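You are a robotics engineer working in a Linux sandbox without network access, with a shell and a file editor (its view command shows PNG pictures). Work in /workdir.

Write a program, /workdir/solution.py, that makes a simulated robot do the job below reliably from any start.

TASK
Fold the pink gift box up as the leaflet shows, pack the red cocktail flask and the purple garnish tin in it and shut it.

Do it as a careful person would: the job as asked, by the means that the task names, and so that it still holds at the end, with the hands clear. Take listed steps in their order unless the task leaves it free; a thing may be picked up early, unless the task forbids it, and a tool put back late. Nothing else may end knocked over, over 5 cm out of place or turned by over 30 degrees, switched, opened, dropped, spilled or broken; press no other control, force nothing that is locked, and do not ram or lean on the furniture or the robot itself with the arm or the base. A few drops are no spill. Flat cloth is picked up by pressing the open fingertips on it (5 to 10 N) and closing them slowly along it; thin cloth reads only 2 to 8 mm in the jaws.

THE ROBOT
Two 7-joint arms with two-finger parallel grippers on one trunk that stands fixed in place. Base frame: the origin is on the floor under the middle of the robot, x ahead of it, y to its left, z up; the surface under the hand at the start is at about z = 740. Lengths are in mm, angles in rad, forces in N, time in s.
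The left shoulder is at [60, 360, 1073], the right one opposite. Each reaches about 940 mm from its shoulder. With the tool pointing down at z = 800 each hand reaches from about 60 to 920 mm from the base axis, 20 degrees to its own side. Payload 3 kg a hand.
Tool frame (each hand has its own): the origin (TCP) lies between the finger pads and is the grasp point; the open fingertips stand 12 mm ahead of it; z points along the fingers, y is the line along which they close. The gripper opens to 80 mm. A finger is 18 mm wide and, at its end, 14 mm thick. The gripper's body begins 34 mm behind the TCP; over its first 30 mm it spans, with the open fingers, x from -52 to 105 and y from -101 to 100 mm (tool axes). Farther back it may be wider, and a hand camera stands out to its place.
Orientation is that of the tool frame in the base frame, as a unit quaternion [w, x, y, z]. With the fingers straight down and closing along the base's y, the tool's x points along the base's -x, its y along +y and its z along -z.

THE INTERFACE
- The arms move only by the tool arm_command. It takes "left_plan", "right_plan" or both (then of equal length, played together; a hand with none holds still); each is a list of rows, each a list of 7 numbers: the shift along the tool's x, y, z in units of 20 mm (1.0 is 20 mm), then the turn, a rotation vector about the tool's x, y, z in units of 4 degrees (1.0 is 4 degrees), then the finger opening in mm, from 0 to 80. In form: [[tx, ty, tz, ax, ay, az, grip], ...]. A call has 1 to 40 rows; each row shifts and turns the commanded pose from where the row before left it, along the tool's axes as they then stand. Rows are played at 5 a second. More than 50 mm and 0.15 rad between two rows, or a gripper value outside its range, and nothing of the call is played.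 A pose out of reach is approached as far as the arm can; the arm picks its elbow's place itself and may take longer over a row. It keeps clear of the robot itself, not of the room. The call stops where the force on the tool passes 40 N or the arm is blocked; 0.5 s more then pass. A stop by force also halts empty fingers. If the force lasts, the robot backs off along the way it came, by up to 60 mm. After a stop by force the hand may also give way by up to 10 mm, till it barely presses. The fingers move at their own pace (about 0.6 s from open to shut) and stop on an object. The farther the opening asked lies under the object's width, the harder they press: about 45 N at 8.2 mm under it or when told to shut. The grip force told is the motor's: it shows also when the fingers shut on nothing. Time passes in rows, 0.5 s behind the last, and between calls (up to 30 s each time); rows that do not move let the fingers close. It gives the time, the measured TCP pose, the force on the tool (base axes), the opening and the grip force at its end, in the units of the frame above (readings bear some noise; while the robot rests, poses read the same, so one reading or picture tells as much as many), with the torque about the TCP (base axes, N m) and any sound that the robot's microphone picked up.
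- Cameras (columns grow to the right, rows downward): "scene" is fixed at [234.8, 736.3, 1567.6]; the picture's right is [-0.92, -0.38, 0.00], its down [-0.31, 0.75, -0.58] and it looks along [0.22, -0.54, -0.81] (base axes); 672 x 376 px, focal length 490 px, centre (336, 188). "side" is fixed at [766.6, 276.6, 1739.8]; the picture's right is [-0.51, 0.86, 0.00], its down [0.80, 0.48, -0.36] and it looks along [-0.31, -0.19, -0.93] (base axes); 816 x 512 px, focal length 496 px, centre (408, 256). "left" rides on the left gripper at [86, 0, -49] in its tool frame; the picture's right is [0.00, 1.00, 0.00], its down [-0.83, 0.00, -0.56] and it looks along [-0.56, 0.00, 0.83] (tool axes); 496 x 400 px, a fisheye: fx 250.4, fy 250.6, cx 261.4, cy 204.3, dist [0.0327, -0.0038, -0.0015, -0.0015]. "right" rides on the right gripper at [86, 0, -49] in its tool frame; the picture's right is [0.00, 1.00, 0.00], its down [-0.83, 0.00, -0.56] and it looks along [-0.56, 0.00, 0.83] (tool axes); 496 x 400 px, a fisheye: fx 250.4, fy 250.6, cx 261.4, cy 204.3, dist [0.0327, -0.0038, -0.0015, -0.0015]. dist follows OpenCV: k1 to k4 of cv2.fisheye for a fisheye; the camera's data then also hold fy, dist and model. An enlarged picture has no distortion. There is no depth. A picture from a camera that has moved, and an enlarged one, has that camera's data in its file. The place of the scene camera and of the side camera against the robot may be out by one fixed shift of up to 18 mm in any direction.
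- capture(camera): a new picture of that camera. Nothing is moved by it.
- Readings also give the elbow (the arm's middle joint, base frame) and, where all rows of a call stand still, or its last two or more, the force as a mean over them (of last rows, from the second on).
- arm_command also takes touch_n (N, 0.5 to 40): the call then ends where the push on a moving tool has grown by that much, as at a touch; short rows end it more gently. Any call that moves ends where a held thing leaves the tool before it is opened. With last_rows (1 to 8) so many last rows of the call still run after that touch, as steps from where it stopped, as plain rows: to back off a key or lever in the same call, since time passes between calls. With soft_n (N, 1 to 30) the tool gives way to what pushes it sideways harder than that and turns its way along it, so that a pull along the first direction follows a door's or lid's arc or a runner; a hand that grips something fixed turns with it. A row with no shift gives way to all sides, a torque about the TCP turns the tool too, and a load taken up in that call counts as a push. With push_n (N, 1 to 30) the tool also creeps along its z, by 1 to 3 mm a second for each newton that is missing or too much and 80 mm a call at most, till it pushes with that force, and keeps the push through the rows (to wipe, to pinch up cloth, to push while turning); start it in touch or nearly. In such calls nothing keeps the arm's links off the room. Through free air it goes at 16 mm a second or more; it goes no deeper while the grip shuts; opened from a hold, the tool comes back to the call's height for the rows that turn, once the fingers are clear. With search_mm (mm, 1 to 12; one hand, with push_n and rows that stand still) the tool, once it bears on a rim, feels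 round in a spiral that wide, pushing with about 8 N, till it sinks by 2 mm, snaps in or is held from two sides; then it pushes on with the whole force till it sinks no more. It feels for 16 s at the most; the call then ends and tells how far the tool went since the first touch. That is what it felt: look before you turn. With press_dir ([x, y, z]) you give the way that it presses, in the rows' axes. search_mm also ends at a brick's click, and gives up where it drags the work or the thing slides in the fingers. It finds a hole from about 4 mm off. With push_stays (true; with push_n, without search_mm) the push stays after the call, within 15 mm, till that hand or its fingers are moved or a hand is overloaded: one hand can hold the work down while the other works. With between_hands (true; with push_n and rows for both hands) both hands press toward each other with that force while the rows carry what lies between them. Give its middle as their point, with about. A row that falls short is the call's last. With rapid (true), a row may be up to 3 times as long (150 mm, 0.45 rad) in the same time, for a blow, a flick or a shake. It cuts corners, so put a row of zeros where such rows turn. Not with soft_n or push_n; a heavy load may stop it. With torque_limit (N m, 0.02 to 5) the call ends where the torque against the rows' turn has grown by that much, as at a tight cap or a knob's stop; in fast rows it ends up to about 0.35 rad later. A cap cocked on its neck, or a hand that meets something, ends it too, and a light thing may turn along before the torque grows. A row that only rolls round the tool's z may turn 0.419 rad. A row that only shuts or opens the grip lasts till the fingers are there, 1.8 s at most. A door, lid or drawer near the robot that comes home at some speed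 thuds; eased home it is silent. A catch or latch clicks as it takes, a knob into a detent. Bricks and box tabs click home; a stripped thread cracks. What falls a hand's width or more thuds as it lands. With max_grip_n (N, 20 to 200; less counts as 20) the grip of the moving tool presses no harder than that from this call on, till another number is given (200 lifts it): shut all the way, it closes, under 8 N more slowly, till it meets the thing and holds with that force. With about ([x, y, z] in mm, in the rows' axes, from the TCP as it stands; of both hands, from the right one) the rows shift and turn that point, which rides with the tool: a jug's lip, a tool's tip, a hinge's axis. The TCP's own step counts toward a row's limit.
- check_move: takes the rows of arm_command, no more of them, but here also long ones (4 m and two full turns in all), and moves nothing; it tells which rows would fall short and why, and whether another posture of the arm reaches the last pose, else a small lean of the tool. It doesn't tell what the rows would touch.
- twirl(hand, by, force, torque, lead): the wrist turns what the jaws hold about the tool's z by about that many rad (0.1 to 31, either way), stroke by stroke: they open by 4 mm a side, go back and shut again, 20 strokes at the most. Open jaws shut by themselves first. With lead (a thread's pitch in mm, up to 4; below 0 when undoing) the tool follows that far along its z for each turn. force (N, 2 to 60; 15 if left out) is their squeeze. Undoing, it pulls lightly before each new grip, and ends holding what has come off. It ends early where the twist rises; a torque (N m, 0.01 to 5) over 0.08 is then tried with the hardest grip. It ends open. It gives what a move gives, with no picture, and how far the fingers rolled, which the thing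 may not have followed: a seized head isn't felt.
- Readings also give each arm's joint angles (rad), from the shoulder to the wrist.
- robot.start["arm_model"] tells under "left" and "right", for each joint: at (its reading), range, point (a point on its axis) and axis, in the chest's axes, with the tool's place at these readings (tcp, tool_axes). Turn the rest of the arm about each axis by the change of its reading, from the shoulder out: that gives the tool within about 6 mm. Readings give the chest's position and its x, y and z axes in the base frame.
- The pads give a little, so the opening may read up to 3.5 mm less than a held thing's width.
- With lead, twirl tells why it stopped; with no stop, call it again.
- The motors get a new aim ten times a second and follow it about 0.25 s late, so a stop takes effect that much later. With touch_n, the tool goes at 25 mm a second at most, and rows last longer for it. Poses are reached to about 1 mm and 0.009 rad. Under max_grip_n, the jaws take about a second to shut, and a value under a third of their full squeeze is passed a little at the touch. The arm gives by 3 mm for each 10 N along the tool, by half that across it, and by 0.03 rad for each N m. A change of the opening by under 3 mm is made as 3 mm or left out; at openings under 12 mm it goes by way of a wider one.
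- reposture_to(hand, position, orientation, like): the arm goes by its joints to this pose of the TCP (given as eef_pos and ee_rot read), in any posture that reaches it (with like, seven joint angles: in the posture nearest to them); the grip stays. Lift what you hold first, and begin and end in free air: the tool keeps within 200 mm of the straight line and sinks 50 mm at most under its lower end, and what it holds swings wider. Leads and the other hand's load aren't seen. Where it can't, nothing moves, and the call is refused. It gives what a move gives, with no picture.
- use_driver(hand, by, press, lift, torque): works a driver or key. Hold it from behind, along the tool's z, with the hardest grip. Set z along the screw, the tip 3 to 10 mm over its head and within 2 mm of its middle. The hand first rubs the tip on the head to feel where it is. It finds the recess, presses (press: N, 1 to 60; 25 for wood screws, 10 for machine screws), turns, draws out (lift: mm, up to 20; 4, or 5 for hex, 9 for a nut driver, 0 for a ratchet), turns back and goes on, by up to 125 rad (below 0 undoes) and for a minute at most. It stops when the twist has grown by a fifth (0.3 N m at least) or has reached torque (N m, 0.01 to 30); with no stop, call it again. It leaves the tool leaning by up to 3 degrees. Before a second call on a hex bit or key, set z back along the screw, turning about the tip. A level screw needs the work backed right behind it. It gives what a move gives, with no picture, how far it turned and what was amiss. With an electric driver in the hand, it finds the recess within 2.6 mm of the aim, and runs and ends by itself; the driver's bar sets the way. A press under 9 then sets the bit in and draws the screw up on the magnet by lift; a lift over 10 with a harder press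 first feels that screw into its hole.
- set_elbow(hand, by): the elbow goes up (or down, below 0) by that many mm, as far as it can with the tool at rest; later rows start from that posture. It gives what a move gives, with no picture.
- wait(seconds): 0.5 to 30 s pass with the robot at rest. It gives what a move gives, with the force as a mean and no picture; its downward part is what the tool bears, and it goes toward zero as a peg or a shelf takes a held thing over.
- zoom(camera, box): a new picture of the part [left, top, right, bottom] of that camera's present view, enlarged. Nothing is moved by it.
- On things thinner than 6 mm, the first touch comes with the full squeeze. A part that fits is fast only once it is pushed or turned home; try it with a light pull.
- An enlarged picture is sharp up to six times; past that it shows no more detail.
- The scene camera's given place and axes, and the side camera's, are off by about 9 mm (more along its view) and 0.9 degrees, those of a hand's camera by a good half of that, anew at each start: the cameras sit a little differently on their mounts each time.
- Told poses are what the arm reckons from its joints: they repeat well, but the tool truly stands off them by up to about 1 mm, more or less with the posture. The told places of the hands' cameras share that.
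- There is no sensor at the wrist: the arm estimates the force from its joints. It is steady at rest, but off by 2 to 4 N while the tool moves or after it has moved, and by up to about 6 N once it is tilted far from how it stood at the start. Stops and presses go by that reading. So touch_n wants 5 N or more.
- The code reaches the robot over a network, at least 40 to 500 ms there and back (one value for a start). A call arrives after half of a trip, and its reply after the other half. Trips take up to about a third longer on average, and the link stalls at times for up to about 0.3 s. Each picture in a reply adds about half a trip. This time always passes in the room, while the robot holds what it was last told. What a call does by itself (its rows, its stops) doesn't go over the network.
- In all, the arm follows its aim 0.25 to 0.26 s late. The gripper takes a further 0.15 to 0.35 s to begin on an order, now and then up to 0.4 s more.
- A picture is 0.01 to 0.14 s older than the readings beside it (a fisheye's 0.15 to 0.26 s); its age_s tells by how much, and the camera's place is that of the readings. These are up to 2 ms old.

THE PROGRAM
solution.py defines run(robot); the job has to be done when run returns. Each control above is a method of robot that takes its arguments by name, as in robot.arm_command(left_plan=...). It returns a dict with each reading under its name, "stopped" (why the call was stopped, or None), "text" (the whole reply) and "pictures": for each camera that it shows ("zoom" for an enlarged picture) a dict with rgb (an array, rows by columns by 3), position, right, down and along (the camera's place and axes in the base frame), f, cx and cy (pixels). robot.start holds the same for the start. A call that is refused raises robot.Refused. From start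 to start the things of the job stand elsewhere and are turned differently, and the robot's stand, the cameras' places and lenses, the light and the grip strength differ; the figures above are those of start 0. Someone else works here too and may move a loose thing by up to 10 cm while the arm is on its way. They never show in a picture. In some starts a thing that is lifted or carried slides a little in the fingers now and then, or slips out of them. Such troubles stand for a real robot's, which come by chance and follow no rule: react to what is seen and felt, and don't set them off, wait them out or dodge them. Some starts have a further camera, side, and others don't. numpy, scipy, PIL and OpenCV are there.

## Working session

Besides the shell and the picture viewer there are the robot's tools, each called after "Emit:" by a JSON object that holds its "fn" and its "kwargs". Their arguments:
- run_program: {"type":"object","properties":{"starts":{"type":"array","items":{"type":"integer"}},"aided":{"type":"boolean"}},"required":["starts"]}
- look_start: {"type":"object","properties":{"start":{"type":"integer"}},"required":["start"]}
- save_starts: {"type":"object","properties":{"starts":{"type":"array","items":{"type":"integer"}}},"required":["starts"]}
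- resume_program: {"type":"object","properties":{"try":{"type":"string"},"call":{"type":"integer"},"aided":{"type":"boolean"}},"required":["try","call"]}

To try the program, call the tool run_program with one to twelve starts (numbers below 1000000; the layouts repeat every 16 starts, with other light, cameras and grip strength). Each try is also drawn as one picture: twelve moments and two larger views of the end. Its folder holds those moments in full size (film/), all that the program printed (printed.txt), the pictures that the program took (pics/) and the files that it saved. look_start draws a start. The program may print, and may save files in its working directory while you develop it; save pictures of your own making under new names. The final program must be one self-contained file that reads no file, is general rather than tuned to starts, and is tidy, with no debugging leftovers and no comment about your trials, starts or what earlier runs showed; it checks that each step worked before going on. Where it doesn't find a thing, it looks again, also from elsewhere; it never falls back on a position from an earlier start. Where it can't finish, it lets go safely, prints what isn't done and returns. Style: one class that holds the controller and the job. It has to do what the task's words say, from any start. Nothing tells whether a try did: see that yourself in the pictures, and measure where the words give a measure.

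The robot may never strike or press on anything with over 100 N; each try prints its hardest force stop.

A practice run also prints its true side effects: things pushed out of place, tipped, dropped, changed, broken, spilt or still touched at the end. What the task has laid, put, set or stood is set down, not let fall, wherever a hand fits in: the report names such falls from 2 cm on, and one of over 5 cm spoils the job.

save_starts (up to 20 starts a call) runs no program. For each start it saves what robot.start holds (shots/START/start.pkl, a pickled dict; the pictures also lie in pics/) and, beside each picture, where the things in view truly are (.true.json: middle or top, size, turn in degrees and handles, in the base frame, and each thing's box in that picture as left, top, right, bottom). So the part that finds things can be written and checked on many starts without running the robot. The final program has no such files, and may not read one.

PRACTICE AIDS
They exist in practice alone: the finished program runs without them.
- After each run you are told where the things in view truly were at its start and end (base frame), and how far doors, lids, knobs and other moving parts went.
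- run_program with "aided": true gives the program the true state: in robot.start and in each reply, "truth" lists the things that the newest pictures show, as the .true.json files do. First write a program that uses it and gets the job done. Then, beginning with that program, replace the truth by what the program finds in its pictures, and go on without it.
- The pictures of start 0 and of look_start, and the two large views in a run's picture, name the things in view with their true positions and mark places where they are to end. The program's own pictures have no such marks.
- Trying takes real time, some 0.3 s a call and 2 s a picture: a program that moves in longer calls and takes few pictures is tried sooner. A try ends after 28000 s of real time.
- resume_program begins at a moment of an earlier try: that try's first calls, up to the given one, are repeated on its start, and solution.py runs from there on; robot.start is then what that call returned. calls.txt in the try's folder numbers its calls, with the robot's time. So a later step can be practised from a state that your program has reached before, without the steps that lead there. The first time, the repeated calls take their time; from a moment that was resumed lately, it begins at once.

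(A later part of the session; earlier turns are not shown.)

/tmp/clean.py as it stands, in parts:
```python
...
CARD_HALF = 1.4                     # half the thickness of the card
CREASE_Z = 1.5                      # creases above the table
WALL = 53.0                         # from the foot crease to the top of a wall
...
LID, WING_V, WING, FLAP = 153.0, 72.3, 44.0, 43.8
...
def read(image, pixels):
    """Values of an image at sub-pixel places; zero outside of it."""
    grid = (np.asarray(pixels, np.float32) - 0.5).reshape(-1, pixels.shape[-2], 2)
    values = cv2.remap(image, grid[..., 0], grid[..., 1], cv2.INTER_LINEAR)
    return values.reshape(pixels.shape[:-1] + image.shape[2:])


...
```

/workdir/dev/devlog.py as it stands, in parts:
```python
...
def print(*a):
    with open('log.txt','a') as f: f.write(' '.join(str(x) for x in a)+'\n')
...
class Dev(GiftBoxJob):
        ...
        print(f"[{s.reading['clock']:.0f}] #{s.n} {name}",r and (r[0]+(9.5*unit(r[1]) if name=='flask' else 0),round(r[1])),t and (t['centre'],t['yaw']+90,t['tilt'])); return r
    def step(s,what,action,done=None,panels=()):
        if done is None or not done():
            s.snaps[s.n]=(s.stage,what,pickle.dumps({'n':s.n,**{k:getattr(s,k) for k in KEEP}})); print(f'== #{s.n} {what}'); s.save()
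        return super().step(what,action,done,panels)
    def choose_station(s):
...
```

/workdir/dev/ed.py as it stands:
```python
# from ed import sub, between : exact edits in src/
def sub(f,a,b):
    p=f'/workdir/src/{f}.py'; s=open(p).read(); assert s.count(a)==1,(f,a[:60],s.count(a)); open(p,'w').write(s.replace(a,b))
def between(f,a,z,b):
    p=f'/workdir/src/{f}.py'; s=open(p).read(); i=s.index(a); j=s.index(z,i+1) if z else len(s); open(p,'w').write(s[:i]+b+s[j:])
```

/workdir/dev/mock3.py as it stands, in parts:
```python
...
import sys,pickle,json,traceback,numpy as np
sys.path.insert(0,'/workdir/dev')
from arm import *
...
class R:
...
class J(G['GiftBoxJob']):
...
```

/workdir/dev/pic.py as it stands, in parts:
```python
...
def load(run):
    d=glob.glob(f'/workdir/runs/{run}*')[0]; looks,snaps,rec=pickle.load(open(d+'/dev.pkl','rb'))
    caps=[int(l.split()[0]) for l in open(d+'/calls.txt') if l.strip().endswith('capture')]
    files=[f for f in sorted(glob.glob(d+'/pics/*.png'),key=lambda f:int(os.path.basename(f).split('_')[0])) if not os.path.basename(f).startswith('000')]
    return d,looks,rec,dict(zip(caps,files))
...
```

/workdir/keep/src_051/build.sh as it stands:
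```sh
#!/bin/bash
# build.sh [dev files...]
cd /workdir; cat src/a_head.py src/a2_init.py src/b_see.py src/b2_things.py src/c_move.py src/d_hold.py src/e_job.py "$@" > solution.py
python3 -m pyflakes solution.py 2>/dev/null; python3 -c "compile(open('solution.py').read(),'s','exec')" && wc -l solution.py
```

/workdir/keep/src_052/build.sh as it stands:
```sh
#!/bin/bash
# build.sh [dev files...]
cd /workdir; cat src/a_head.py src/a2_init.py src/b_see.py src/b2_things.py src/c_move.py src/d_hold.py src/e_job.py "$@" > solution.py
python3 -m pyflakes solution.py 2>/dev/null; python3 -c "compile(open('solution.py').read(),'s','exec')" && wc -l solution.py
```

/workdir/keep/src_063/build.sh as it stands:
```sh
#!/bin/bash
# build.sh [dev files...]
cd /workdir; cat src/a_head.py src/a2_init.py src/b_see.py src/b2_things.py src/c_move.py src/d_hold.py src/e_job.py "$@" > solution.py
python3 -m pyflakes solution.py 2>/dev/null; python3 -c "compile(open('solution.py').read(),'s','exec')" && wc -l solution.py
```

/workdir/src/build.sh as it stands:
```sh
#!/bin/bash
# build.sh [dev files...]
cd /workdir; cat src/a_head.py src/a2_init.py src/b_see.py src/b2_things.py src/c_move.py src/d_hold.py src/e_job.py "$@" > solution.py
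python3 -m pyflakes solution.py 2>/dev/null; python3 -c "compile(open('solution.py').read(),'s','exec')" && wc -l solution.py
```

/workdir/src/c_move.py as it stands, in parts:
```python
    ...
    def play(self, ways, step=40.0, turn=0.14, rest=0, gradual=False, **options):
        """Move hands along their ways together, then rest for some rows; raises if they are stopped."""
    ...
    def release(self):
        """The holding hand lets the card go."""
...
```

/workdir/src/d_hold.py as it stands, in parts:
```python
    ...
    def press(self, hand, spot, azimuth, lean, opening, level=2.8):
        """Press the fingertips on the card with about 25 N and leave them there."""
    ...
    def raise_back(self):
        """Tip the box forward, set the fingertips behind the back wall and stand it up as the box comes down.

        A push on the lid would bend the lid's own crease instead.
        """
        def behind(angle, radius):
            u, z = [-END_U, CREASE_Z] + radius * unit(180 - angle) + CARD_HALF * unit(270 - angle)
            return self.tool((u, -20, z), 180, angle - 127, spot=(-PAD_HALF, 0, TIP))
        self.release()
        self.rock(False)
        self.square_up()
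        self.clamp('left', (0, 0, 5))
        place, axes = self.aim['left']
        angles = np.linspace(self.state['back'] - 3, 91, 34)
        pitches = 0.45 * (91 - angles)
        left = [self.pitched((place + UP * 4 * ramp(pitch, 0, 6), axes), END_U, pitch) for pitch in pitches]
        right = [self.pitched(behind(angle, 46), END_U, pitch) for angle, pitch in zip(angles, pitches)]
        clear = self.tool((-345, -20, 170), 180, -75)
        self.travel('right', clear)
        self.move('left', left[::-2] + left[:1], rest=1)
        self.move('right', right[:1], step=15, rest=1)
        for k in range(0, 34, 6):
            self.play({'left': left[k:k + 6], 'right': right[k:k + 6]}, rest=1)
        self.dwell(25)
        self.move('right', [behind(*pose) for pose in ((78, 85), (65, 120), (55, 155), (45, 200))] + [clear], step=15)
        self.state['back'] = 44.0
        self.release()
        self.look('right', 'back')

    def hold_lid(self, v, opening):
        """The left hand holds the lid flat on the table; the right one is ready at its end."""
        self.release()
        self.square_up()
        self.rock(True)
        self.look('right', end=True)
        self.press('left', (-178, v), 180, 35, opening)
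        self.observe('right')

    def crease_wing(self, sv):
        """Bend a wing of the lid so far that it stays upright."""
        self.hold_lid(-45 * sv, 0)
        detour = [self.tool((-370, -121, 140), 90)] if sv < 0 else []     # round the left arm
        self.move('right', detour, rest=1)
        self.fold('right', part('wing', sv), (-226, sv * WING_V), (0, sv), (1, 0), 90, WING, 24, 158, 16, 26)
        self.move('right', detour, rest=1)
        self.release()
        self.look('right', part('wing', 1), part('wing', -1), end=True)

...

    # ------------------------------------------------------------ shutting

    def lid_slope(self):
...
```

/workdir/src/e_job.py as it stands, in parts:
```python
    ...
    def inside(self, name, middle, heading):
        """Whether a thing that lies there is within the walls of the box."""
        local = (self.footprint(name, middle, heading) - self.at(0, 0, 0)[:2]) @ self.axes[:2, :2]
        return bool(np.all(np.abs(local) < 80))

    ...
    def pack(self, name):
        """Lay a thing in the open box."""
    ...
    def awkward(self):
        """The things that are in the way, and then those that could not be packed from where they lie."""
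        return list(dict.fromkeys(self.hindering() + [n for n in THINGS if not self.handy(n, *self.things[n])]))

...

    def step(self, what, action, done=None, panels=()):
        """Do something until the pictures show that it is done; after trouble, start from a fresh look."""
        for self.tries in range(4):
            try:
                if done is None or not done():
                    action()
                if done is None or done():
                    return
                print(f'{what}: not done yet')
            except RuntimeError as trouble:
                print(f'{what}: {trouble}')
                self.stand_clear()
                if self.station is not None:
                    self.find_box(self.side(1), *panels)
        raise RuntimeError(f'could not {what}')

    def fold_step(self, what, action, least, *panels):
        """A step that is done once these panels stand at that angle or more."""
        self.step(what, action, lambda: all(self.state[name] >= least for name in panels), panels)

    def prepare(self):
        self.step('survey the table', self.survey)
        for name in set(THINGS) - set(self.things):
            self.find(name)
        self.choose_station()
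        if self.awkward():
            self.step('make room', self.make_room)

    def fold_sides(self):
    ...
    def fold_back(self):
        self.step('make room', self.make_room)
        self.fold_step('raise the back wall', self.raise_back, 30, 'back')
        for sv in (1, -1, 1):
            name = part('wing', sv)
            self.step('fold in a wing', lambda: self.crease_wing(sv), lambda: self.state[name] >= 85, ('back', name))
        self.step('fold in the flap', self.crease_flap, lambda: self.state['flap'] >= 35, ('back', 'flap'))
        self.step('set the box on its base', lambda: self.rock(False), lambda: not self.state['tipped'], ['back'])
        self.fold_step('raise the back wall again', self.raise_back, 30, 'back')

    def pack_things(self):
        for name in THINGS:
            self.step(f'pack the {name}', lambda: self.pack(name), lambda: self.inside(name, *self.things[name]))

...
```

Emit:
{"fn": "resume_program", "kwargs": {"try": "062_start64", "call": 292, "aided": true}}

```text
start 64: the program ran to its end; ended at 1016 s after 367 calls; force stops 0; side effects: none; picture: runs/066_start64/film.png
truly, at the start (base frame, mm): pink gift box middle [458.0, 306.0, 741.0], turned -176.0 degrees; red cocktail flask middle [666.0, -131.0, 749.0], turned -35.0 degrees; pink gift box inside top [458.0, 304.0, 743.0], turned -176.0 degrees; purple garnish tin middle [408.0, -93.0, 748.0], turned 162.0 degrees; pink gift box wall top middle [448.0, 444.0, 741.0], turned to -0.0 degrees (shut 90.0, open 0.0); pink gift box front wall middle [450.0, 414.0, 741.0], turned to -0.0 degrees (shut 90.0, open 0.0); pink gift box inner wall middle [446.0, 473.0, 741.0], turned to -0.0 degrees (shut 90.0, open 0.0); pink gift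 box left front ear middle [553.0, 421.0, 741.0], turned to -0.0 degrees (shut 90.0, open 0.0); pink gift box right front ear middle [348.0, 406.0, 741.0], turned to -0.0 degrees (shut 90.0, open 0.0); pink gift box left side middle [561.0, 314.0, 741.0], turned to -0.0 degrees (shut 90.0, open 0.0); pink gift box lid flap middle [481.0, -3.0, 741.0], turned to 0.0 degrees (shut 90.0, open 0.0); pink gift box right side middle [355.0, 298.0, 741.0], turned to -0.0 degrees (shut 90.0, open 0.0); pink gift box lid middle [474.0, 95.0, 741.0], turned to 0.0 degrees (shut 90.0, open 0.0); pink gift box left lid wing middle [567.0, 99.0, 741.0], turned to 0.0 degrees (shut 90.0, open 0.0); leaflet middle [780.0, 341.0, 873.0], turned -88.0 degrees; pink gift box back wall middle [466.0, 198.0, 741.0], turned to -0.0 degrees (shut 90.0, open 0.0)
truly, at the end (base frame, mm): pink gift box middle [454.0, 178.0, 741.0], turned 179.0 degrees; red cocktail flask middle [453.0, 198.0, 752.0], turned -91.0 degrees; pink gift box inside top [454.0, 176.0, 743.0], turned 179.0 degrees; purple garnish tin middle [451.0, 136.0, 751.0], turned 70.0 degrees; pink gift box wall top middle [456.0, 256.0, 795.0], turned to 83.2 degrees (shut 90.0, open 0.0); pink gift box front wall middle [456.0, 260.0, 768.0], turned to 89.5 degrees (shut 90.0, open 0.0); pink gift box right front ear middle [409.0, 257.0, 768.0], turned to 89.6 degrees (shut 90.0, open 0.0); pink gift box inner wall middle [456.0, 253.0, 769.0], turned to 96.0 degrees (shut 90.0, open 0.0); pink gift box lid flap middle [456.0, 248.0, 773.0], turned to 87.4 degrees (shut 90.0, open 0.0); pink gift box back wall middle [452.0, 95.0, 768.0], turned to 87.6 degrees (shut 90.0, open 0.0); pink gift box right back ear middle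 [405.0, 101.0, 768.0], turned to 89.5 degrees (shut 90.0, open 0.0); pink gift box left back ear middle [500.0, 98.0, 768.0], turned to 89.6 degrees (shut 90.0, open 0.0); blue almond dish middle [550.0, 765.0, 754.0], turned -90.0 degrees; pink gift box lid middle [454.0, 171.0, 794.0], turned to 92.3 degrees (shut 90.0, open 0.0); leaflet middle [780.0, 341.0, 873.0], turned -88.0 degrees; pink gift box right lid wing middle [383.0, 176.0, 774.0], turned to 91.8 degrees (shut 90.0, open 0.0)
truly, parts that move: pink gift box wall top turns from 90 (shut) to 0 (open) degrees: -0 at the start, -0 to 89.2 on the way, 83.2 at the end; pink gift box front wall turns from 90 (shut) to 0 (open) degrees: -0 at the start, -0 to 89.5 on the way, 89.5 at the end; pink gift box inner wall turns from 90 (shut) to 0 (open) degrees: -0 at the start, -0 to 96.2 on the way, 96 at the end; pink gift box left front ear turns from 90 (shut) to 0 (open) degrees: -0 at the start, -0 to 89.9 on the way, 89.6 at the end; pink gift box right front ear turns from 90 (shut) to 0 (open) degrees: -0 at the start, -0 to 89.6 on the way, 89.6 at the end; pink gift box left side turns from 90 (shut) to 0 (open) degrees: -0 at the start, -0 to 89.3 on the way, 89.3 at the end; pink gift box lid flap turns from 90 (shut) to 0 (open) degrees: 0 at the start, 0 to 112.3 on the way, 87.4 at the end; pink gift box right side turns from 90 (shut) to 0 (open) degrees: -0 at the start, -0 to 90.4 on the way, 89.9 at the end
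```

```bash
cd /workdir && cat runs/066_start64/log.txt | cut -c1-200; python3 dev/trace.py 066_start64 305 350 | grep -v "straighten\|park" | cut -c1-200
```

```text
== #292 make room
[446] #293 flask (array([ 666.3, -130.1]), 55) ([666.0, -131.0, 749.0], 55.0, 0)
[446] #294 tin (array([ 576., -221.]), 315) ([576.0, -221.0, 748.0], 252.0, 0)
== #294 raise the back wall
[450] #297 clamp r n164 1.00 (440,152,91) e[-1.  -0.4 -0.1] s+90/89
[455] #301 pinch_side l n106 0.99 (442,152,91) e[ 1.1 -1.  -0.7] 
[460] #306 clamp r n156 1.00 (441,151,91) e[-0.9 -0.5 -0.2] 
[522] #324 raise_back r n210 0.99 (442,150,90) e[-1.2 -0.6 -0.1] ri90/83 in90/96 ba40/40 be+79/87
== #324 fold in a wing
[526] #327 rock r n202 0.99 (442,150,90) e[-0.9 -1.   0. ] ri90/83 in90/96 ba40 be+79/87
[526] #328 clamp r n203 0.99 (442,150,90) e[-1.  -0.9  0. ] ri90/83 in90/96 s+91/90 be+79/87
[530] #332 pinch_side l n104 0.90 (441,149,91) e[-1.3 -1.1  0. ] ri90/83 in90/96 be+79/87
[535] #337 clamp r n172 0.95 (440,150,91) e[-1.1 -1.  -0.1] ri90/83 in90/96 be+79/87
[542] #342 rock r n187 0.95 (440,147,90) e[-0.7 15.7 -0.2] ri90/83 in90/96 ba37/38 be+80/86
[547] #346 hold_lid r n130 0.98 (439,146,90) e[-1.  14.7 -0. ] ri90/83 in90/96 be+80/86
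[555] #350 press l n95 1.00 (439,148,91) e[-1.9 16.1  0.2] ri90/83 in90/96 be+80/86
[561] #355 hold_lid r n108 1.00 (432,160,93) e[-2.5 16.8  0.2] ri90/83 in90/96 be+80/87
[603] #370 crease_wing r n140 0.97 (432,161,94) e[-1.9 15.8 -0. ] ri90/83 in90/96 w+93/92 be+80/86 w-1/0
== #370 fold in a wing
[616] #377 rock r n216 1.00 (433,161,93) e[-1.4 16.6 -0.3] ri90/83 in90/96 ba38/39
[616] #378 clamp r n218 1.00 (433,161,93) e[-1.4 16.5 -0.3] ri90/83 in90/96 s+90/90
[620] #382 pinch_side l n79 0.79 (432,161,95) e[-1.9 15.8  1.3] ri90/83 in90/96
[625] #387 clamp r n199 0.99 (433,162,95) e[-2.  15.3 -0.3] ri90/83 in90/96
[633] #392 rock r n209 0.98 (435,165,95) e[-0.8 -1.3  0.1] ri90/83 in90/96 ba35/36
[640] #400 pinch_side l n60 0.92 (435,165,95) e[-0.6 -0.9  0.2] ri90/83 in90/96
[660] #414 square_up l n76 0.99 (450,149,90) e[-1.2 -1.9  0.1] ri90/83 in90/96 s+90/90
[664] #419 rock r n226 0.97 (450,150,90) e[-0.4 -1.4  0. ] ri90/83 in90/96 ba35/36
[664] #420 clamp r n221 0.98 (450,150,90) e[-0.4 -1.2  0. ] ri90/83 in90/96 s+90/90
[667] #423 pinch_side l n108 0.89 (451,150,91) e[-0.  -1.5  1.1] ri90/83 in90/96
[672] #428 clamp r n182 0.96 (450,151,91) e[-0.4 -0.8 -0.1] ri90/83 in90/96
[680] #433 rock r n221 1.00 (448,148,91) e[-0.3 12.8 -0.1] ri90/83 in90/96 ba34/35
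[682] #436 hold_lid r n139 0.97 (446,147,91) e[-2.4 12.1  0.2] ri90/83 in90/96
[690] #440 press l n66 1.00 (447,148,91) e[-1.6 13.7  0.1] ri90/83 in90/96
[697] #445 hold_lid r n84 0.97 (454,159,88) e[-0.7 16.3  0.1] ri90/83 in90/96
[749] #464 crease_wing r n124 0.93 (455,159,87) e[ 0.2 15.  -0.1] ri90/83 in90/96 w+93/92 w-93/93
== #464 fold in the flap
[749] #465 hold_lid r n127 0.95 (455,159,87) e[-0.4 15.1 -0. ] ri90/83 in90/96
[754] #469 press l n76 1.00 (455,160,87) e[-0.1 16.3 -0.1] ri90/83 in90/96
[760] #474 hold_lid r n90 0.98 (455,159,87) e[ 0.3 14.8 -0.2] ri90/83 in90/96
[785] #487 crease_flap r n121 0.98 (454,159,87) e[-0.9 14.4  0.2] ri90/83 in90/96 fl48/48
== #487 set the box on its base
[795] #492 rock r n218 1.00 (455,161,87) e[ 0.9 19.9 -0.1] ri90/83 in90/96 ba37
[795] #493 clamp r n220 1.00 (455,160,87) e[ 0.9 19.8 -0.1] ri90/83 s+90/90
[800] #497 pinch_side l n88 0.83 (455,160,88) e[ 0.3 14.8  1.3] ri90/83
[804] #502 clamp r n195 1.00 (455,162,88) e[ 0.2 15.   0.2] ri91/83
[815] #510 rock r n246 0.95 (455,163,88) e[-0.6 -1.1 -0.2] ri91/83 ba36/36
== #510 pack the flask
[820] #515 pack l n79 0.99 (454,162,88) e[-1.6 -1.9 -0.1] ri91/83
[824] #520 flask (array([ 666.2, -128.6]), 55) ([666.0, -131.0, 749.0], 55.0, 0)
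[826] #523 flask (array([ 667.1, -127.1]), 55) ([666.0, -131.0, 749.0], 55.0, 0)
  NOTE #526 pick/pack: stopped in row 2 (right hand): the held thing left the tool; the commanded pose is now the measured one
pack the flask: stopped in row 2 (right hand): the held thing left the tool; the commanded pose is now the measured one
[844] #537 find_box l n256 0.93 (454,162,88) e[-1.8 -2.4  0.1] ri91/83 s+90/90
[844] #538 flask (array([ 664.8, -129.9]), 55) ([664.0, -130.0, 749.0], 55.0, 0)
[848] #542 pack l n74 0.97 (454,162,88) e[-1.7 -2.1 -0.2] ri91/83
[852] #546 flask (array([ 665.1, -128.6]), 55) ([664.0, -130.0, 749.0], 55.0, 0)
[854] #549 flask (array([ 666.2, -126.3]), 55) ([664.0, -130.0, 749.0], 55.0, 0)
  NOTE #554 haul/deliver: stopped in row 1 (right hand): the held thing left the tool; the commanded pose is now the measured one
pack the flask: stopped in row 1 (right hand): the held thing left the tool; the commanded pose is now the measured one
[870] #564 find_box l n260 0.92 (454,162,88) e[-1.5 -2.3  0.1] ri90/83 s+90/90
[870] #565 flask (array([ 665.5, -130.8]), 55) ([665.0, -131.0, 749.0], 55.0, 0)
[875] #569 pack l n73 0.97 (454,162,88) e[-1.3 -1.8 -0.2] ri91/83
[878] #573 flask (array([ 665.2, -129.2]), 55) ([665.0, -131.0, 749.0], 55.0, 0)
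[881] #576 flask (array([ 666.4, -127.7]), 55) ([665.0, -131.0, 749.0], 55.0, 0)
[891] #582 deliver l n73 0.96 (454,162,88) e[-1.7 -1.9 -0.4] ri91/83
[901] #589 flask (array([457.8, 182.3]), 358) ([454.0, 183.0, 752.0], -2.0, 0)
== #589 pack the tin
[901] #591 pack l n75 0.97 (454,163,88) e[-1.6 -1.9 -0.4] ri91/83
[906] #595 tin (array([ 577.5, -220.5]), 45) ([576.0, -221.0, 748.0], 252.0, 0)
[908] #598 tin (array([ 580., -220.]), 270) ([576.0, -221.0, 748.0], 252.0, 0)
[919] #604 deliver l n73 0.97 (454,163,88) e[-1.6 -2.  -0.4] ri91/83
[928] #611 tin (array([452., 120.]), 270) ([452.0, 125.0, 751.0], 160.0, 0)
== #611 shut the lid
[933] #615 clamp r n251 0.95 (455,164,88) e[-0.5 -1.  -0.2] ri91/83 s+90/90
[937] #618 pinch_side l n105 0.91 (456,164,89) e[ 0.2 -1.1  0.9] ri91/83
[941] #623 clamp r n211 0.95 (455,165,89) e[-0.5 -0.9 -0.3] ri91/83
[941] #624 bring_lid_over r n205 0.96 (455,165,89) e[-0.3 -0.6 -0.2] ri91/83 ba33/36 li5/-0 fl45/48
[966] #634 tuck_flap l n79 0.98 (454,176,89) e[-0.6 -1.1  0.1] ri91/83 li67/66
[1002] #650 shut_lid r n183 0.99 (454,177,88) e[-0.6 -0.7 -0.2] ri91/83 ba89/88 li92/92
The box is folded, packed and shut.
END 1015.9 T(454,178,89) fr90 ri83 in96 ba88 li92 fl87 s+90 w+92 be+90 be-90
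#305 460 clamp/swing_side l[-0.6 76.7 31.4] F[ 0  2 12] g2.6 d[0.5 0.2 3.9] T(442,152,91) fr90 ri89 in90 s+90 fe+90 be+79 s-89 fe-90 be-82 
#308 464 raise_back/travel r[-345.   -20.3  170.3] F[-1 -1  1] g79.9 T(443,152,91) 
#309 468 fold_back/raise_back l[41.2 75.6 78.7] F[-2  0  1] g2.6 T(442,187,90) 
#310 472 fold_back/raise_back r[-75.  -19.  129.2] F[-4  1  2] g79.9 T(441,180,92) 
#311 474 fold_back/raise_back l[33.2 75.4 74.1] F[0 0 3] g2.6 r[-83.8 -19.4 119.8] F[-3  2  1] g79.9 T(443,168,91) ba10 
#312 476 fold_back/raise_back l[25.  75.3 67.6] F[3 2 4] g2.6 r[-92.7 -20.5 106.2] F[-7  0  0] g79.9 d[-1.7 -0.6 -1.5] T(444,163,91) fr89 ba21 li7 s+89 be+80 
#313 478 fold_back/raise_back l[16.3 74.9 59.5] F[ 1 -1  6] g2.6 r[-95.  -19.1  91.1] F[-4  0  2] g79.9 T(444,158,92) fr90 ri83 in96 ba41 li4 be+86 s-89 be-85 
#314 480 fold_back/raise_back l[ 9.  75.4 49.7] F[1 1 6] g2.6 r[-95.6 -19.1  73.9] F[-5  0  1] g79.9 T(443,155,91) ba60 s+90 be+88 be-87 
#315 482 fold_back/raise_back l[ 3.3 75.7 39.6] F[1 0 4] g2.6 r[-93.7 -19.4  55.5] F[-6  1  4] g79.9 T(442,153,91) ba76 li3 be+89 be-88 
#316 484 fold_back/raise_back l[-0.2 75.3 31.5] F[ 4  2 13] g2.6 d[ 0.4 -0.3  4. ] r[-89.7 -19.   42. ] F[-3 -1  2] g79.9 T(443,153,91) ba89 be+90 be-90 
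#317 509 raise_back/dwell T(443,152,91) ba90 
#318 514 fold_back/raise_back r[-344.1  -19.8  170.6] F[-5  0  1] g79.9 ba40 be+87 fe-90 be-85 
#319 515 release/let_go l[-1.5 75.  31.7] F[0 0 1] g2.6 T(443,151,91) 
#320 516 let_go/grip l[-1.5 74.9 31.7] F[-1  0  1] g35.5  
#321 518 release/let_go l[ 12.2  75.5 125.7] F[-2  0  0] g35.5  
#323 522 look/travel r[-300.    69.6  259.9] F[-1  0  0] g79.9  
#326 526 rock/travel l[209.5  19.  139.7] F[ 0  0 -1] g79.9 T(443,151,90) 
#331 530 approach/travel l[72.2 75.9 84.8] F[-1  0 -1] g36.5 T(443,151,91) ba40 
#333 532 clamp/pinch_side l[41.2 77.2 33.5] F[-1  0  0] g36.5  
#334 533 pinch_side/grip l[41.3 77.1 33.6] F[-1  0  0] g2.6 T(441,151,91) 
#335 534 clamp/swing_side l[41.3 77.1 33.6] F[-1  0  0] g2.6  
#336 535 clamp/swing_side l[41.3 77.1 33.6] F[-1  3 14] g2.6 d[-0.7  0.6  4.5]  
#338 539 hold_lid/rock l[ -5.8  75.5 101.9] F[ 1 -1 -1] g2.6 T(441,132,91) ba38 be+86 
#339 540 release/let_go l[ -6.2  76.2 102.1] F[ 1 -1 -1] g2.6 T(440,131,91) 
#340 541 let_go/grip l[ -6.2  76.3 102.1] F[ 1 -1  0] g35.5 T(440,131,90) 
#341 542 release/let_go l[-27.8  76.7 196.5] F[-1 -1  0] g35.5  
#345 547 look/travel r[-389.6   40.4  139.4] F[1 1 1] g79.9  
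#349 555 approach/travel l[-185.7  -44.4   78.2] F[-1 -1 -1] g0.0  
```

View /workdir/runs/066_start64/film.png

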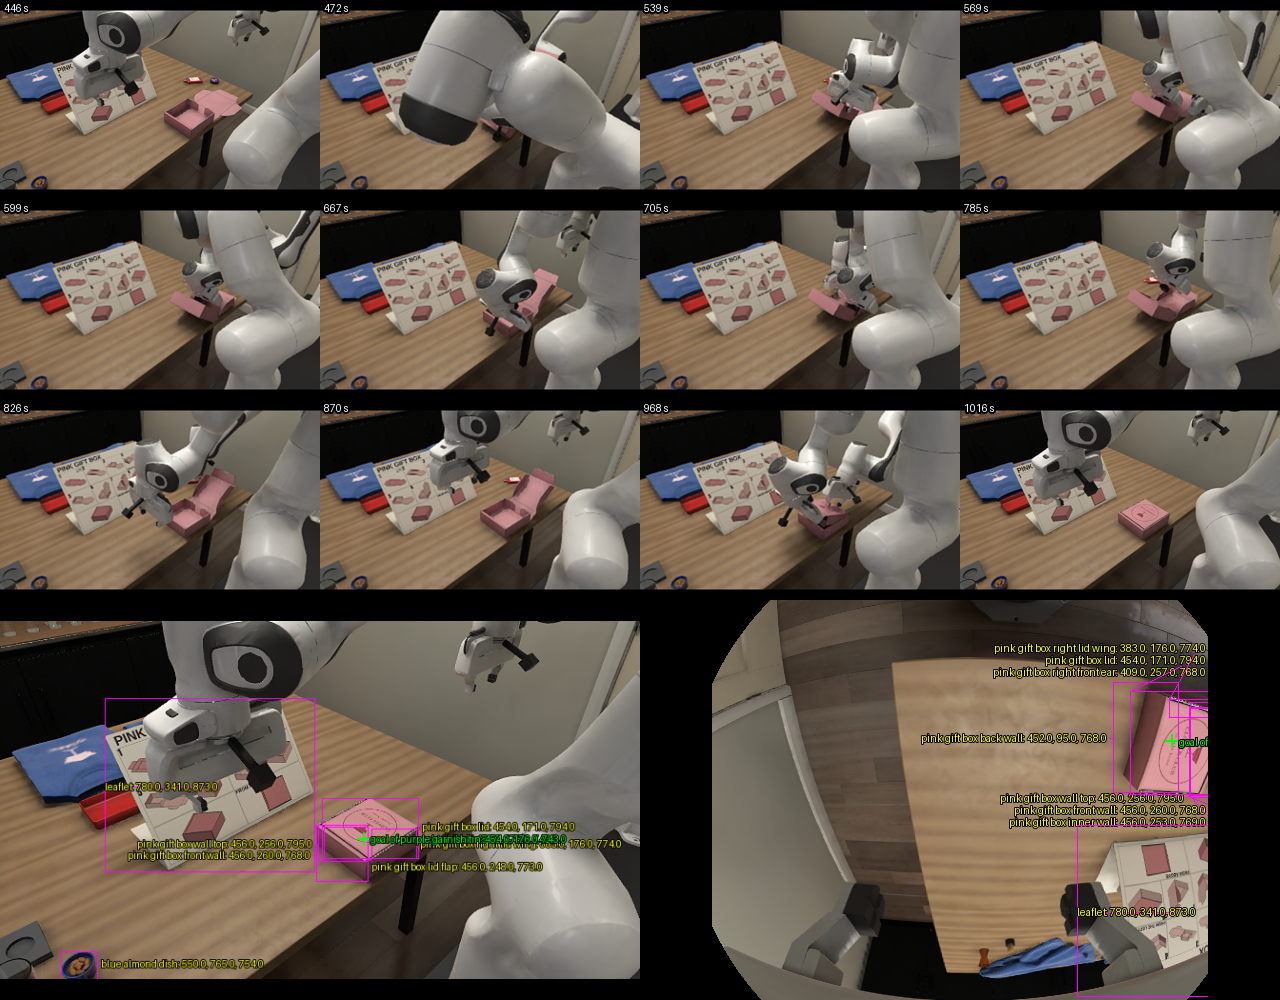

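```bash
cd /workdir; mkdir -p keep/src_066 && cp src/*.py keep/src_066/; python3 - <<'EOF'
import pickle,numpy as np
np.set_printoptions(precision=1,suppress=True,linewidth=200)
for run,a,b in (('066_start64',520,585),('062_start64',428,445)):
    rec=pickle.load(open(f'/workdir/runs/{run}/dev.pkl','rb'))[2]
    for x in rec:
        if a<=x['n']<=b and 'right' in x['hands'] and ('pick' in x['who'] or 'haul' in x['who']):
            r=x['r']; t=x['things'].get('red cocktail flask')
            print(x['n'],round(r['clock'],1),x['who'][-22:],np.array(r['right_eef_pos']),np.array(r['right_ft_force']),r['right_gripper_width'],r['right_finger_force'],t and (t['centre'],t['tilt']),r['stopped'] and r['stopped'][-60:])
    print()
EOF
grep -n "level" src/d_hold.py | head
```

```text
522 826.3 /pack_things/pack/pick [ 661.1 -136.3  790.5] [-0.2 -0.1 -0.3] 75.6 0.0 ([666.0, -131.0, 749.0], 0) None
524 828.2 /pack_things/pack/pick [ 660.8 -136.4  760. ] [1.5 0.3 2.2] 75.6 0.1 ([666.0, -131.0, 749.0], 0) None
525 829.5 _things/pack/pick/grip [ 660.8 -136.1  760.9] [2.  0.  2.2] 51.6 39.0 ([665.0, -130.0, 749.0], 0) None
526 830.7 /pack_things/pack/pick [ 660.8 -136.   775.4] [-0.7  0.3 -0.4] 39.6 0.0 ([664.0, -130.0, 749.0], 0) ng left the tool; the commanded pose is now the measured one
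545 851.6 hings/pack/pick/travel [ 659.4 -136.9  861. ] [-1.2  1.   1.5] 75.6 0.1 ([664.0, -130.0, 749.0], 0) None
548 853.5 /pack_things/pack/pick [ 659.6 -136.9  790.4] [-2.9  1.8  0.8] 75.6 0.1 ([664.0, -130.0, 749.0], 0) None
550 855.4 /pack_things/pack/pick [ 659.4 -136.4  760.7] [-2.   1.2  2.8] 75.6 0.1 ([664.0, -130.0, 749.0], 0) None
551 857.0 _things/pack/pick/grip [ 659.3 -136.5  760.7] [-1.8  1.1  2.7] 51.6 38.9 ([664.0, -130.0, 749.0], 0) None
552 857.9 /pack_things/pack/pick [ 659.3 -136.5  776. ] [-0.3  0.3 -0.4] 52.3 0.1 ([665.0, -131.0, 754.0], 1) None
554 858.7 ack/bring/deliver/haul [ 658.8 -136.7  785.9] [ 1.2 -0.3  0.3] 39.6 0.1 ([665.0, -131.0, 749.0], 0) ng left the tool; the commanded pose is now the measured one
572 878.5 hings/pack/pick/travel [ 660.  -138.2  861.5] [-1.4  0.5  0.8] 75.6 0.0 ([665.0, -131.0, 749.0], 0) None
575 880.6 /pack_things/pack/pick [ 659.7 -137.1  790.8] [ 0.  -0.8  2.2] 75.6 0.0 ([665.0, -131.0, 749.0], 0) None
577 882.5 /pack_things/pack/pick [ 659.6 -137.3  760.7] [-0.4  0.7  0.7] 75.6 0.1 ([665.0, -131.0, 749.0], 0) None
578 884.0 _things/pack/pick/grip [ 659.6 -137.3  760.7] [-0.7  0.8  1.1] 51.6 39.4 ([664.0, -131.0, 749.0], 0) None
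579 885.0 /pack_things/pack/pick [ 659.7 -136.9  775.5] [-1.1  0.4 -3.3] 51.6 38.9 ([665.0, -131.0, 764.0], 0) None
581 890.6 ack/bring/deliver/haul [445.2 183.  837. ] [-1.7  0.7  0.9] 51.1 39.0 ([454.0, 182.0, 821.0], 1) None

432 698.0 hings/pack/pick/travel [ 661.1 -137.3  859.9] [-2.7  0.   1.9] 76.1 0.0 ([666.0, -131.0, 749.0], 0) None
435 699.9 /pack_things/pack/pick [ 660.3 -136.5  790.2] [-0.7 -1.4  0.6] 76.1 0.1 ([666.0, -131.0, 749.0], 0) None
437 701.8 /pack_things/pack/pick [ 660.5 -136.1  760.6] [-0.9 -0.9  3.2] 76.1 0.2 ([666.0, -131.0, 749.0], 0) None
438 703.2 _things/pack/pick/grip [ 660.5 -136.   760.7] [-1.6 -1.1  3.3] 51.6 38.8 ([665.0, -130.0, 749.0], 0) None
439 704.1 /pack_things/pack/pick [ 660.6 -136.1  775.6] [-0.6 -2.2 -1.5] 51.6 39.1 ([665.0, -130.0, 764.0], 0) None
441 709.6 ack/bring/deliver/haul [445.7 167.5 838.1] [-2.6  0.4  0.4] 51.6 39.0 ([454.0, 167.0, 826.0], 0) None

3:    def press(self, hand, spot, azimuth, lean, opening, level=2.8):
6:            return self.on_tips((*spot, level + height), azimuth, lean)
139:        level = self.tool((0, 0, 0), azimuth)[1]
141:        corner = np.array([-PAD_HALF * np.sign(level[:, 0] @ out), half * np.sign(level[:, 1] @ along), TIP])
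145:            axes = rot(np.cross(out, along), lead) @ rot(np.cross(along, UP), roll) @ level
```

```bash
cd /workdir && cat > /tmp/e4.py <<'EOF'
import sys; sys.path.insert(0,'/workdir/dev')
from ed import *
sub('d_hold',"self.press('left', (-178, v), 180, 35, opening)","self.press('left', (-189, v), 180, 35, opening)")
sub('d_hold',"(-226, sv * WING_V), (0, sv), (1, 0), 90, WING, 24, 158, 16, 26)","(-235, sv * WING_V), (0, sv), (1, 0), 90, WING, 24, 158, 16, 28)")
sub('d_hold','''        for k in range(0, 34, 6):
            self.play({'left': left[k:k + 6], 'right': right[k:k + 6]}, rest=1)
''','''        self.play({'left': left, 'right': right}, rest=1)
''')
sub('d_hold','''    # ------------------------------------------------------------ shutting
''','''    def seat_front(self):
        """Press the inner wall down again, as handling the box lets it ride up in its slots."""
        self.press('left', (76, 0), 90, 0, 0, level=WALL + CREASE_Z + CARD_HALF)
        self.release()

    # ------------------------------------------------------------ shutting
''')
sub('e_job','''    def step(self, what, action, done=None, panels=()):''','''    def step(self, what, action, done=None, panels=(), tries=4):''')
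sub('e_job',"for self.tries in range(4):","for self.tries in range(tries):")
sub('e_job','''            self.step(f'pack the {name}', lambda: self.pack(name), lambda: self.inside(name, *self.things[name]))''','''            self.step(f'pack the {name}', lambda: self.pack(name), lambda: self.inside(name, *self.things[name]),
                      tries=7)''')
sub('e_job','''        if self.awkward():
            self.step('make room', self.make_room)''','''        if self.awkward():
            self.step('make room', self.make_room, tries=7)''')
sub('e_job','''        self.step('make room', self.make_room)
''','''        self.step('make room', self.make_room, tries=7)
''')
sub('e_job','''        self.fold_step('raise the back wall again', self.raise_back, 30, 'back')
''','''        self.fold_step('raise the back wall again', self.raise_back, 30, 'back')
        self.step('press the front wall home', self.seat_front)
''')
sub('../dev/devlog',"def step(s,what,action,done=None,panels=()):","def step(s,what,action,done=None,panels=(),tries=4):")
sub('../dev/devlog',"return super().step(what,action,done,panels)","return super().step(what,action,done,panels,tries)")
EOF
python3 /tmp/e4.py && src/build.sh && python3 dev/mock3.py -v 0 4 | grep -v "^   haul\|^   put" | grep -v "calib\|near_side\|far_side\|set_sides\|fold_ear\|raise_front\|overviews"; cat > /tmp/q.py <<'EOF'
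import sys; sys.argv=['x']; sys.path.insert(0,'/workdir/dev')
exec(open('/workdir/dev/mock3.py').read().split("if __name__")[0])
n=int(__import__('os').environ.get('L',4))
r=R(str(n)); j=J(r); j.no=n
note=r.note
def nn(*a):
    note(*a); 
    if j.state['inner']>80: print(r.log[-1][0][-60:].ljust(60),np.round(r.q['left'],2),np.round(r.q['right'],2))
r.note=nn; j.run()
EOF
L=4 python3 /tmp/q.py | grep -n "rock\|raise_back" | cut -c1-170 | awk 'NR>12' | head -70
```

```text
1708 solution.py
The box is folded, packed and shut.
START 0 {'flask': 65, 'tin': -94} calls 523 time 947 [451.  150.3] reposture [1, 0, 3, 1, 1, 1, 4, 0, 1, 0, 4, 2, 0, 4, 0, 0, 0, 1, 3, 1, 1, 1, 4, 1, 0, 2, 1, 0, 2, 1, 5, 0, 0, 3, 4, 1, 3, 0, 0, 3, 8, 4, 2]
  make_room/park/travel                         133 motor-l6       sw[-6, -4] short 0 lim 0.14 r7
  roll_front/lock_tabs/squeeze/insist            19 hand-hand      sw[3, 15] short 0 lim 0.22 l4
  make_room/park/travel/straighten              244 motor-l6       sw[1, 2] short 0 lim 0.23 l4
  raise_back                                     74 hand-finger    sw[5, 6] short 0 lim 0.11 l4
  crease_wing/fold                               14 hand-hand      sw[19, 8] short 0 lim 0.12 l4
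  crease_flap/fold                               22 cam-hand       sw[11, 3] short 0 lim 0.22 r4
  rock/clamp/pinch_side/approach/travel          66 l6-hand        sw[-4, -10] short 0 lim 0.16 l4
  raise_back/clamp/swing_side                    19 strap-hand     sw[-16, -4] short 0 lim 0.0 r1
  seat_front/press/approach/travel/park/travel/straighten   43 motor-hand     sw[-7, -2] short 0 lim 0.22 l4
  pack/pick/travel                               28 motor-hand     sw[-1, -5] short 0 lim 0.02 r7
  shut_lid/lower_lid/bring_lid_over              27 motor-hand     sw[2, -15] short 0 lim 0.0 r7
  stand_clear/let_go                            198 motor-hand     sw[0, 11] short 0 lim 0.34 l4
The box is folded, packed and shut.
START 4 {'flask': 115, 'tin': 154} calls 485 time 913 [601.   160.99] reposture [2, 2, 1, 1, 0, 1, 1, 1, 1, 0, 1, 1, 3, 1, 2, 0, 0, 1, 2, 1, 6, 1, 0, 2, 1, 2, 154, 0, 0, 5, 0, 2, 1]
  roll_front/lock_tabs/squeeze/insist            19 hand-hand      sw[2, 13] short 0 lim 0.71 l4
  make_room                                     999                swNone short 0 lim 0.49 l4
  raise_back                                     74 hand-finger    sw[9, 12] short 0 lim 0.42 l4
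  crease_wing/fold                               13 hand-hand      sw[11, 4] short 0 lim 0.56 l7
  crease_flap/fold                               21 cam-hand       sw[12, 5] short 0 lim 0.6 l7
  rock/clamp/pinch_side/approach/travel          66 l6-hand        sw[6, 0] short 0 lim 0.52 l4
  raise_back/clamp/pinch_side/approach/travel    68 l7-hand        sw[2, 2] short 0 lim 0.0 l1
  seat_front/press/approach/travel               59 hand-hand      sw[3, 2] short 0 lim 0.62 l4
  pack/pick/travel                               32 motor-hand     sw[2, -8] short 0 lim 0.2 r7
  shut_lid/tuck_flap                             46 hand-hand      sw[8, -8] short 0 lim 0.07 r7
  stand_clear/let_go                            199 motor-hand     sw[4, -1] short 0 lim 0.49 l4
18:raise_back/release/let_go/arm_command/note                   [-0.    0.48  0.34  2.37 -0.25  0.3  -1.03] [-0.55  0.59  0.57  2.05  1.19  1.14 -2.48]
19:raise_back/release/let_go/grip/arm_command/note              [-0.    0.48  0.34  2.37 -0.25  0.3  -1.03] [-0.55  0.59  0.57  2.05  1.19  1.14 -2.48]
20:raise_back/release/let_go/arm_command/note                   [-0.17  0.22  0.52  2.42 -0.05  0.5  -1.19] [-0.55  0.59  0.57  2.05  1.19  1.14 -2.48]
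21:raise_back/look/travel/straighten/reposture_to/note          [-0.17  0.22  0.52  2.42 -0.05  0.5  -1.19] [-0.21  0.52  0.19  2.04  1.33  1.3  -2.52]
22:raise_back/look/travel/arm_command/note                      [-0.17  0.22  0.52  2.42 -0.05  0.5  -1.19] [ 0.   -0.01  0.43  2.24  0.01  0.91  0.43]
23:rease_wing/hold_lid/rock/travel/straighten/reposture_to/note [ 0.02  0.2   0.34  2.42  0.03  0.5  -1.25] [ 0.   -0.01  0.43  2.24  0.01  0.91  0.43]
24:crease_wing/hold_lid/rock/travel/arm_command/note            [-0.18  0.21  0.16  2.32 -0.06  0.61 -1.55] [ 0.   -0.01  0.43  2.24  0.01  0.91  0.43]
25:d_lid/rock/clamp/pinch_side/approach/travel/arm_command/note [-0.1   0.28  0.27  2.43  0.94  0.56 -2.26] [ 0.   -0.01  0.43  2.24  0.01  0.91  0.43]
26:crease_wing/hold_lid/rock/clamp/pinch_side/arm_command/note  [-0.07  0.45  0.32  2.37  1.05  0.43 -2.34] [ 0.   -0.01  0.43  2.24  0.01  0.91  0.43]
27:se_wing/hold_lid/rock/clamp/pinch_side/grip/arm_command/note [-0.07  0.45  0.32  2.37  1.05  0.43 -2.34] [ 0.   -0.01  0.43  2.24  0.01  0.91  0.43]
28:crease_wing/hold_lid/rock/clamp/swing_side/arm_command/note  [-0.07  0.45  0.32  2.37  1.05  0.43 -2.34] [ 0.   -0.01  0.43  2.24  0.01  0.91  0.43]
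29:crease_wing/hold_lid/rock/clamp/swing_side/arm_command/note  [-0.07  0.46  0.32  2.36  1.05  0.43 -2.35] [ 0.   -0.01  0.43  2.24  0.01  0.91  0.43]
30:crease_wing/hold_lid/rock/arm_command/note                   [ 0.74  0.3  -0.27  2.29 -0.17  0.66 -0.95] [ 0.   -0.01  0.43  2.24  0.01  0.91  0.43]
31:crease_wing/hold_lid/rock/release/let_go/arm_command/note    [ 0.74  0.3  -0.27  2.29 -0.17  0.66 -0.95] [ 0.   -0.01  0.43  2.24  0.01  0.91  0.43]
32:ease_wing/hold_lid/rock/release/let_go/grip/arm_command/note [ 0.74  0.3  -0.27  2.29 -0.17  0.66 -0.95] [ 0.   -0.01  0.43  2.24  0.01  0.91  0.43]
33:crease_wing/hold_lid/rock/release/let_go/arm_command/note    [ 0.79  0.15 -0.26  2.2  -0.18  0.91 -0.92] [ 0.   -0.01  0.43  2.24  0.01  0.91  0.43]
77:rock/travel/arm_command/note                                 [-0.02  0.2   0.    2.32 -0.    0.61 -1.59] [ 0.12  0.2   0.13  2.34 -0.05  0.61 -0.5 ]
78:rock/look/travel/arm_command/note                            [-0.02  0.2   0.    2.32 -0.    0.61 -1.59] [ 0.22 -0.01  0.22  2.25  0.    0.91  0.44]
80:rock/clamp/pinch_side/approach/travel/arm_command/note       [ 0.03  0.22  0.49  2.22 -0.41  0.9  -0.77] [ 0.22 -0.01  0.22  2.25  0.    0.91  0.44]
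81:rock/clamp/pinch_side/arm_command/note                       [ 0.04  0.33  0.44  2.25 -0.52  0.78 -0.69] [ 0.22 -0.01  0.22  2.25  0.    0.91  0.44]
82:rock/clamp/pinch_side/grip/arm_command/note                  [ 0.04  0.33  0.44  2.25 -0.52  0.78 -0.69] [ 0.22 -0.01  0.22  2.25  0.    0.91  0.44]
83:rock/clamp/swing_side/arm_command/note                       [ 0.04  0.33  0.44  2.25 -0.52  0.78 -0.69] [ 0.22 -0.01  0.22  2.25  0.    0.91  0.44]
84:rock/clamp/swing_side/arm_command/note                       [ 0.04  0.33  0.44  2.25 -0.53  0.77 -0.69] [ 0.22 -0.01  0.22  2.25  0.    0.91  0.44]
85:rock/arm_command/note                                        [-0.74  0.69  0.85  2.46 -0.05  0.2  -1.54] [ 0.22 -0.01  0.22  2.25  0.    0.91  0.44]
86:rock/release/let_go/arm_command/note                         [-0.74  0.69  0.85  2.46 -0.05  0.2  -1.54] [ 0.22 -0.01  0.22  2.25  0.    0.91  0.44]
87:rock/release/let_go/grip/arm_command/note                    [-0.74  0.69  0.85  2.46 -0.05  0.2  -1.54] [ 0.22 -0.01  0.22  2.25  0.    0.91  0.44]
88:rock/release/let_go/arm_command/note                         [-1.24  0.5   1.24  2.52  0.04  0.47 -1.65] [ 0.22 -0.01  0.22  2.25  0.    0.91  0.44]
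89:rock/look/travel/arm_command/note                            [-1.24  0.5   1.24  2.52  0.04  0.47 -1.65] [ 0.31  0.13  0.3   2.07 -0.05  0.95  0.63]
93:raise_back/clamp/pinch_side/approach/travel/arm_command/note [ 0.24  0.28  0.15  2.41  0.1   0.43 -1.29] [ 0.31  0.13  0.3   2.07 -0.05  0.95  0.63]
94:raise_back/clamp/pinch_side/arm_command/note                 [ 0.26  0.44  0.13  2.37  0.08  0.3  -1.27] [ 0.31  0.13  0.3   2.07 -0.05  0.95  0.63]
95:raise_back/clamp/pinch_side/grip/arm_command/note            [ 0.26  0.44  0.13  2.37  0.08  0.3  -1.27] [ 0.31  0.13  0.3   2.07 -0.05  0.95  0.63]
96:raise_back/clamp/swing_side/arm_command/note                 [ 0.26  0.44  0.13  2.37  0.08  0.3  -1.27] [ 0.31  0.13  0.3   2.07 -0.05  0.95  0.63]
97:raise_back/clamp/swing_side/arm_command/note                 [ 0.26  0.45  0.13  2.37  0.08  0.29 -1.27] [ 0.31  0.13  0.3   2.07 -0.05  0.95  0.63]
98:raise_back/travel/straighten/reposture_to/note               [ 0.26  0.45  0.13  2.37  0.08  0.29 -1.27] [ 0.5   0.13  0.1   2.07 -0.02  0.95  0.61]
99:raise_back/travel/arm_command/note                           [ 0.26  0.45  0.13  2.37  0.08  0.29 -1.27] [-0.06  0.51  0.03  2.03  1.39  1.36 -2.53]
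100:raise_back/arm_command/note                                  [-0.67  0.53  0.89  2.44  0.69  0.34 -2.1 ] [-0.06  0.51  0.03  2.03  1.39  1.36 -2.53]
101:raise_back/arm_command/note                                  [-0.67  0.53  0.89  2.44  0.69  0.34 -2.1 ] [ 0.26  0.76  0.22  1.78  1.67  0.97 -2.53]
102:raise_back/arm_command/note                                  [ 0.26  0.45  0.13  2.37  0.08  0.29 -1.28] [ 0.62  0.8  -0.02  1.7   1.16  0.57 -1.95]
103:raise_back/arm_command/note                                  [ 0.26  0.45  0.13  2.37  0.08  0.29 -1.28] [-0.06  0.51  0.03  2.03  1.39  1.36 -2.53]
104:raise_back/release/let_go/arm_command/note                   [ 0.26  0.45  0.13  2.37  0.08  0.29 -1.28] [-0.06  0.51  0.03  2.03  1.39  1.36 -2.53]
105:raise_back/release/let_go/grip/arm_command/note              [ 0.26  0.45  0.13  2.37  0.08  0.29 -1.28] [-0.06  0.51  0.03  2.03  1.39  1.36 -2.53]
106:raise_back/release/let_go/arm_command/note                   [ 0.22  0.19  0.15  2.42  0.11  0.5  -1.3 ] [-0.06  0.51  0.03  2.03  1.39  1.36 -2.53]
107:raise_back/look/travel/arm_command/note                      [ 0.22  0.19  0.15  2.42  0.11  0.5  -1.3 ] [ 0.4   0.13  0.2   2.07 -0.03  0.95  0.62]
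```

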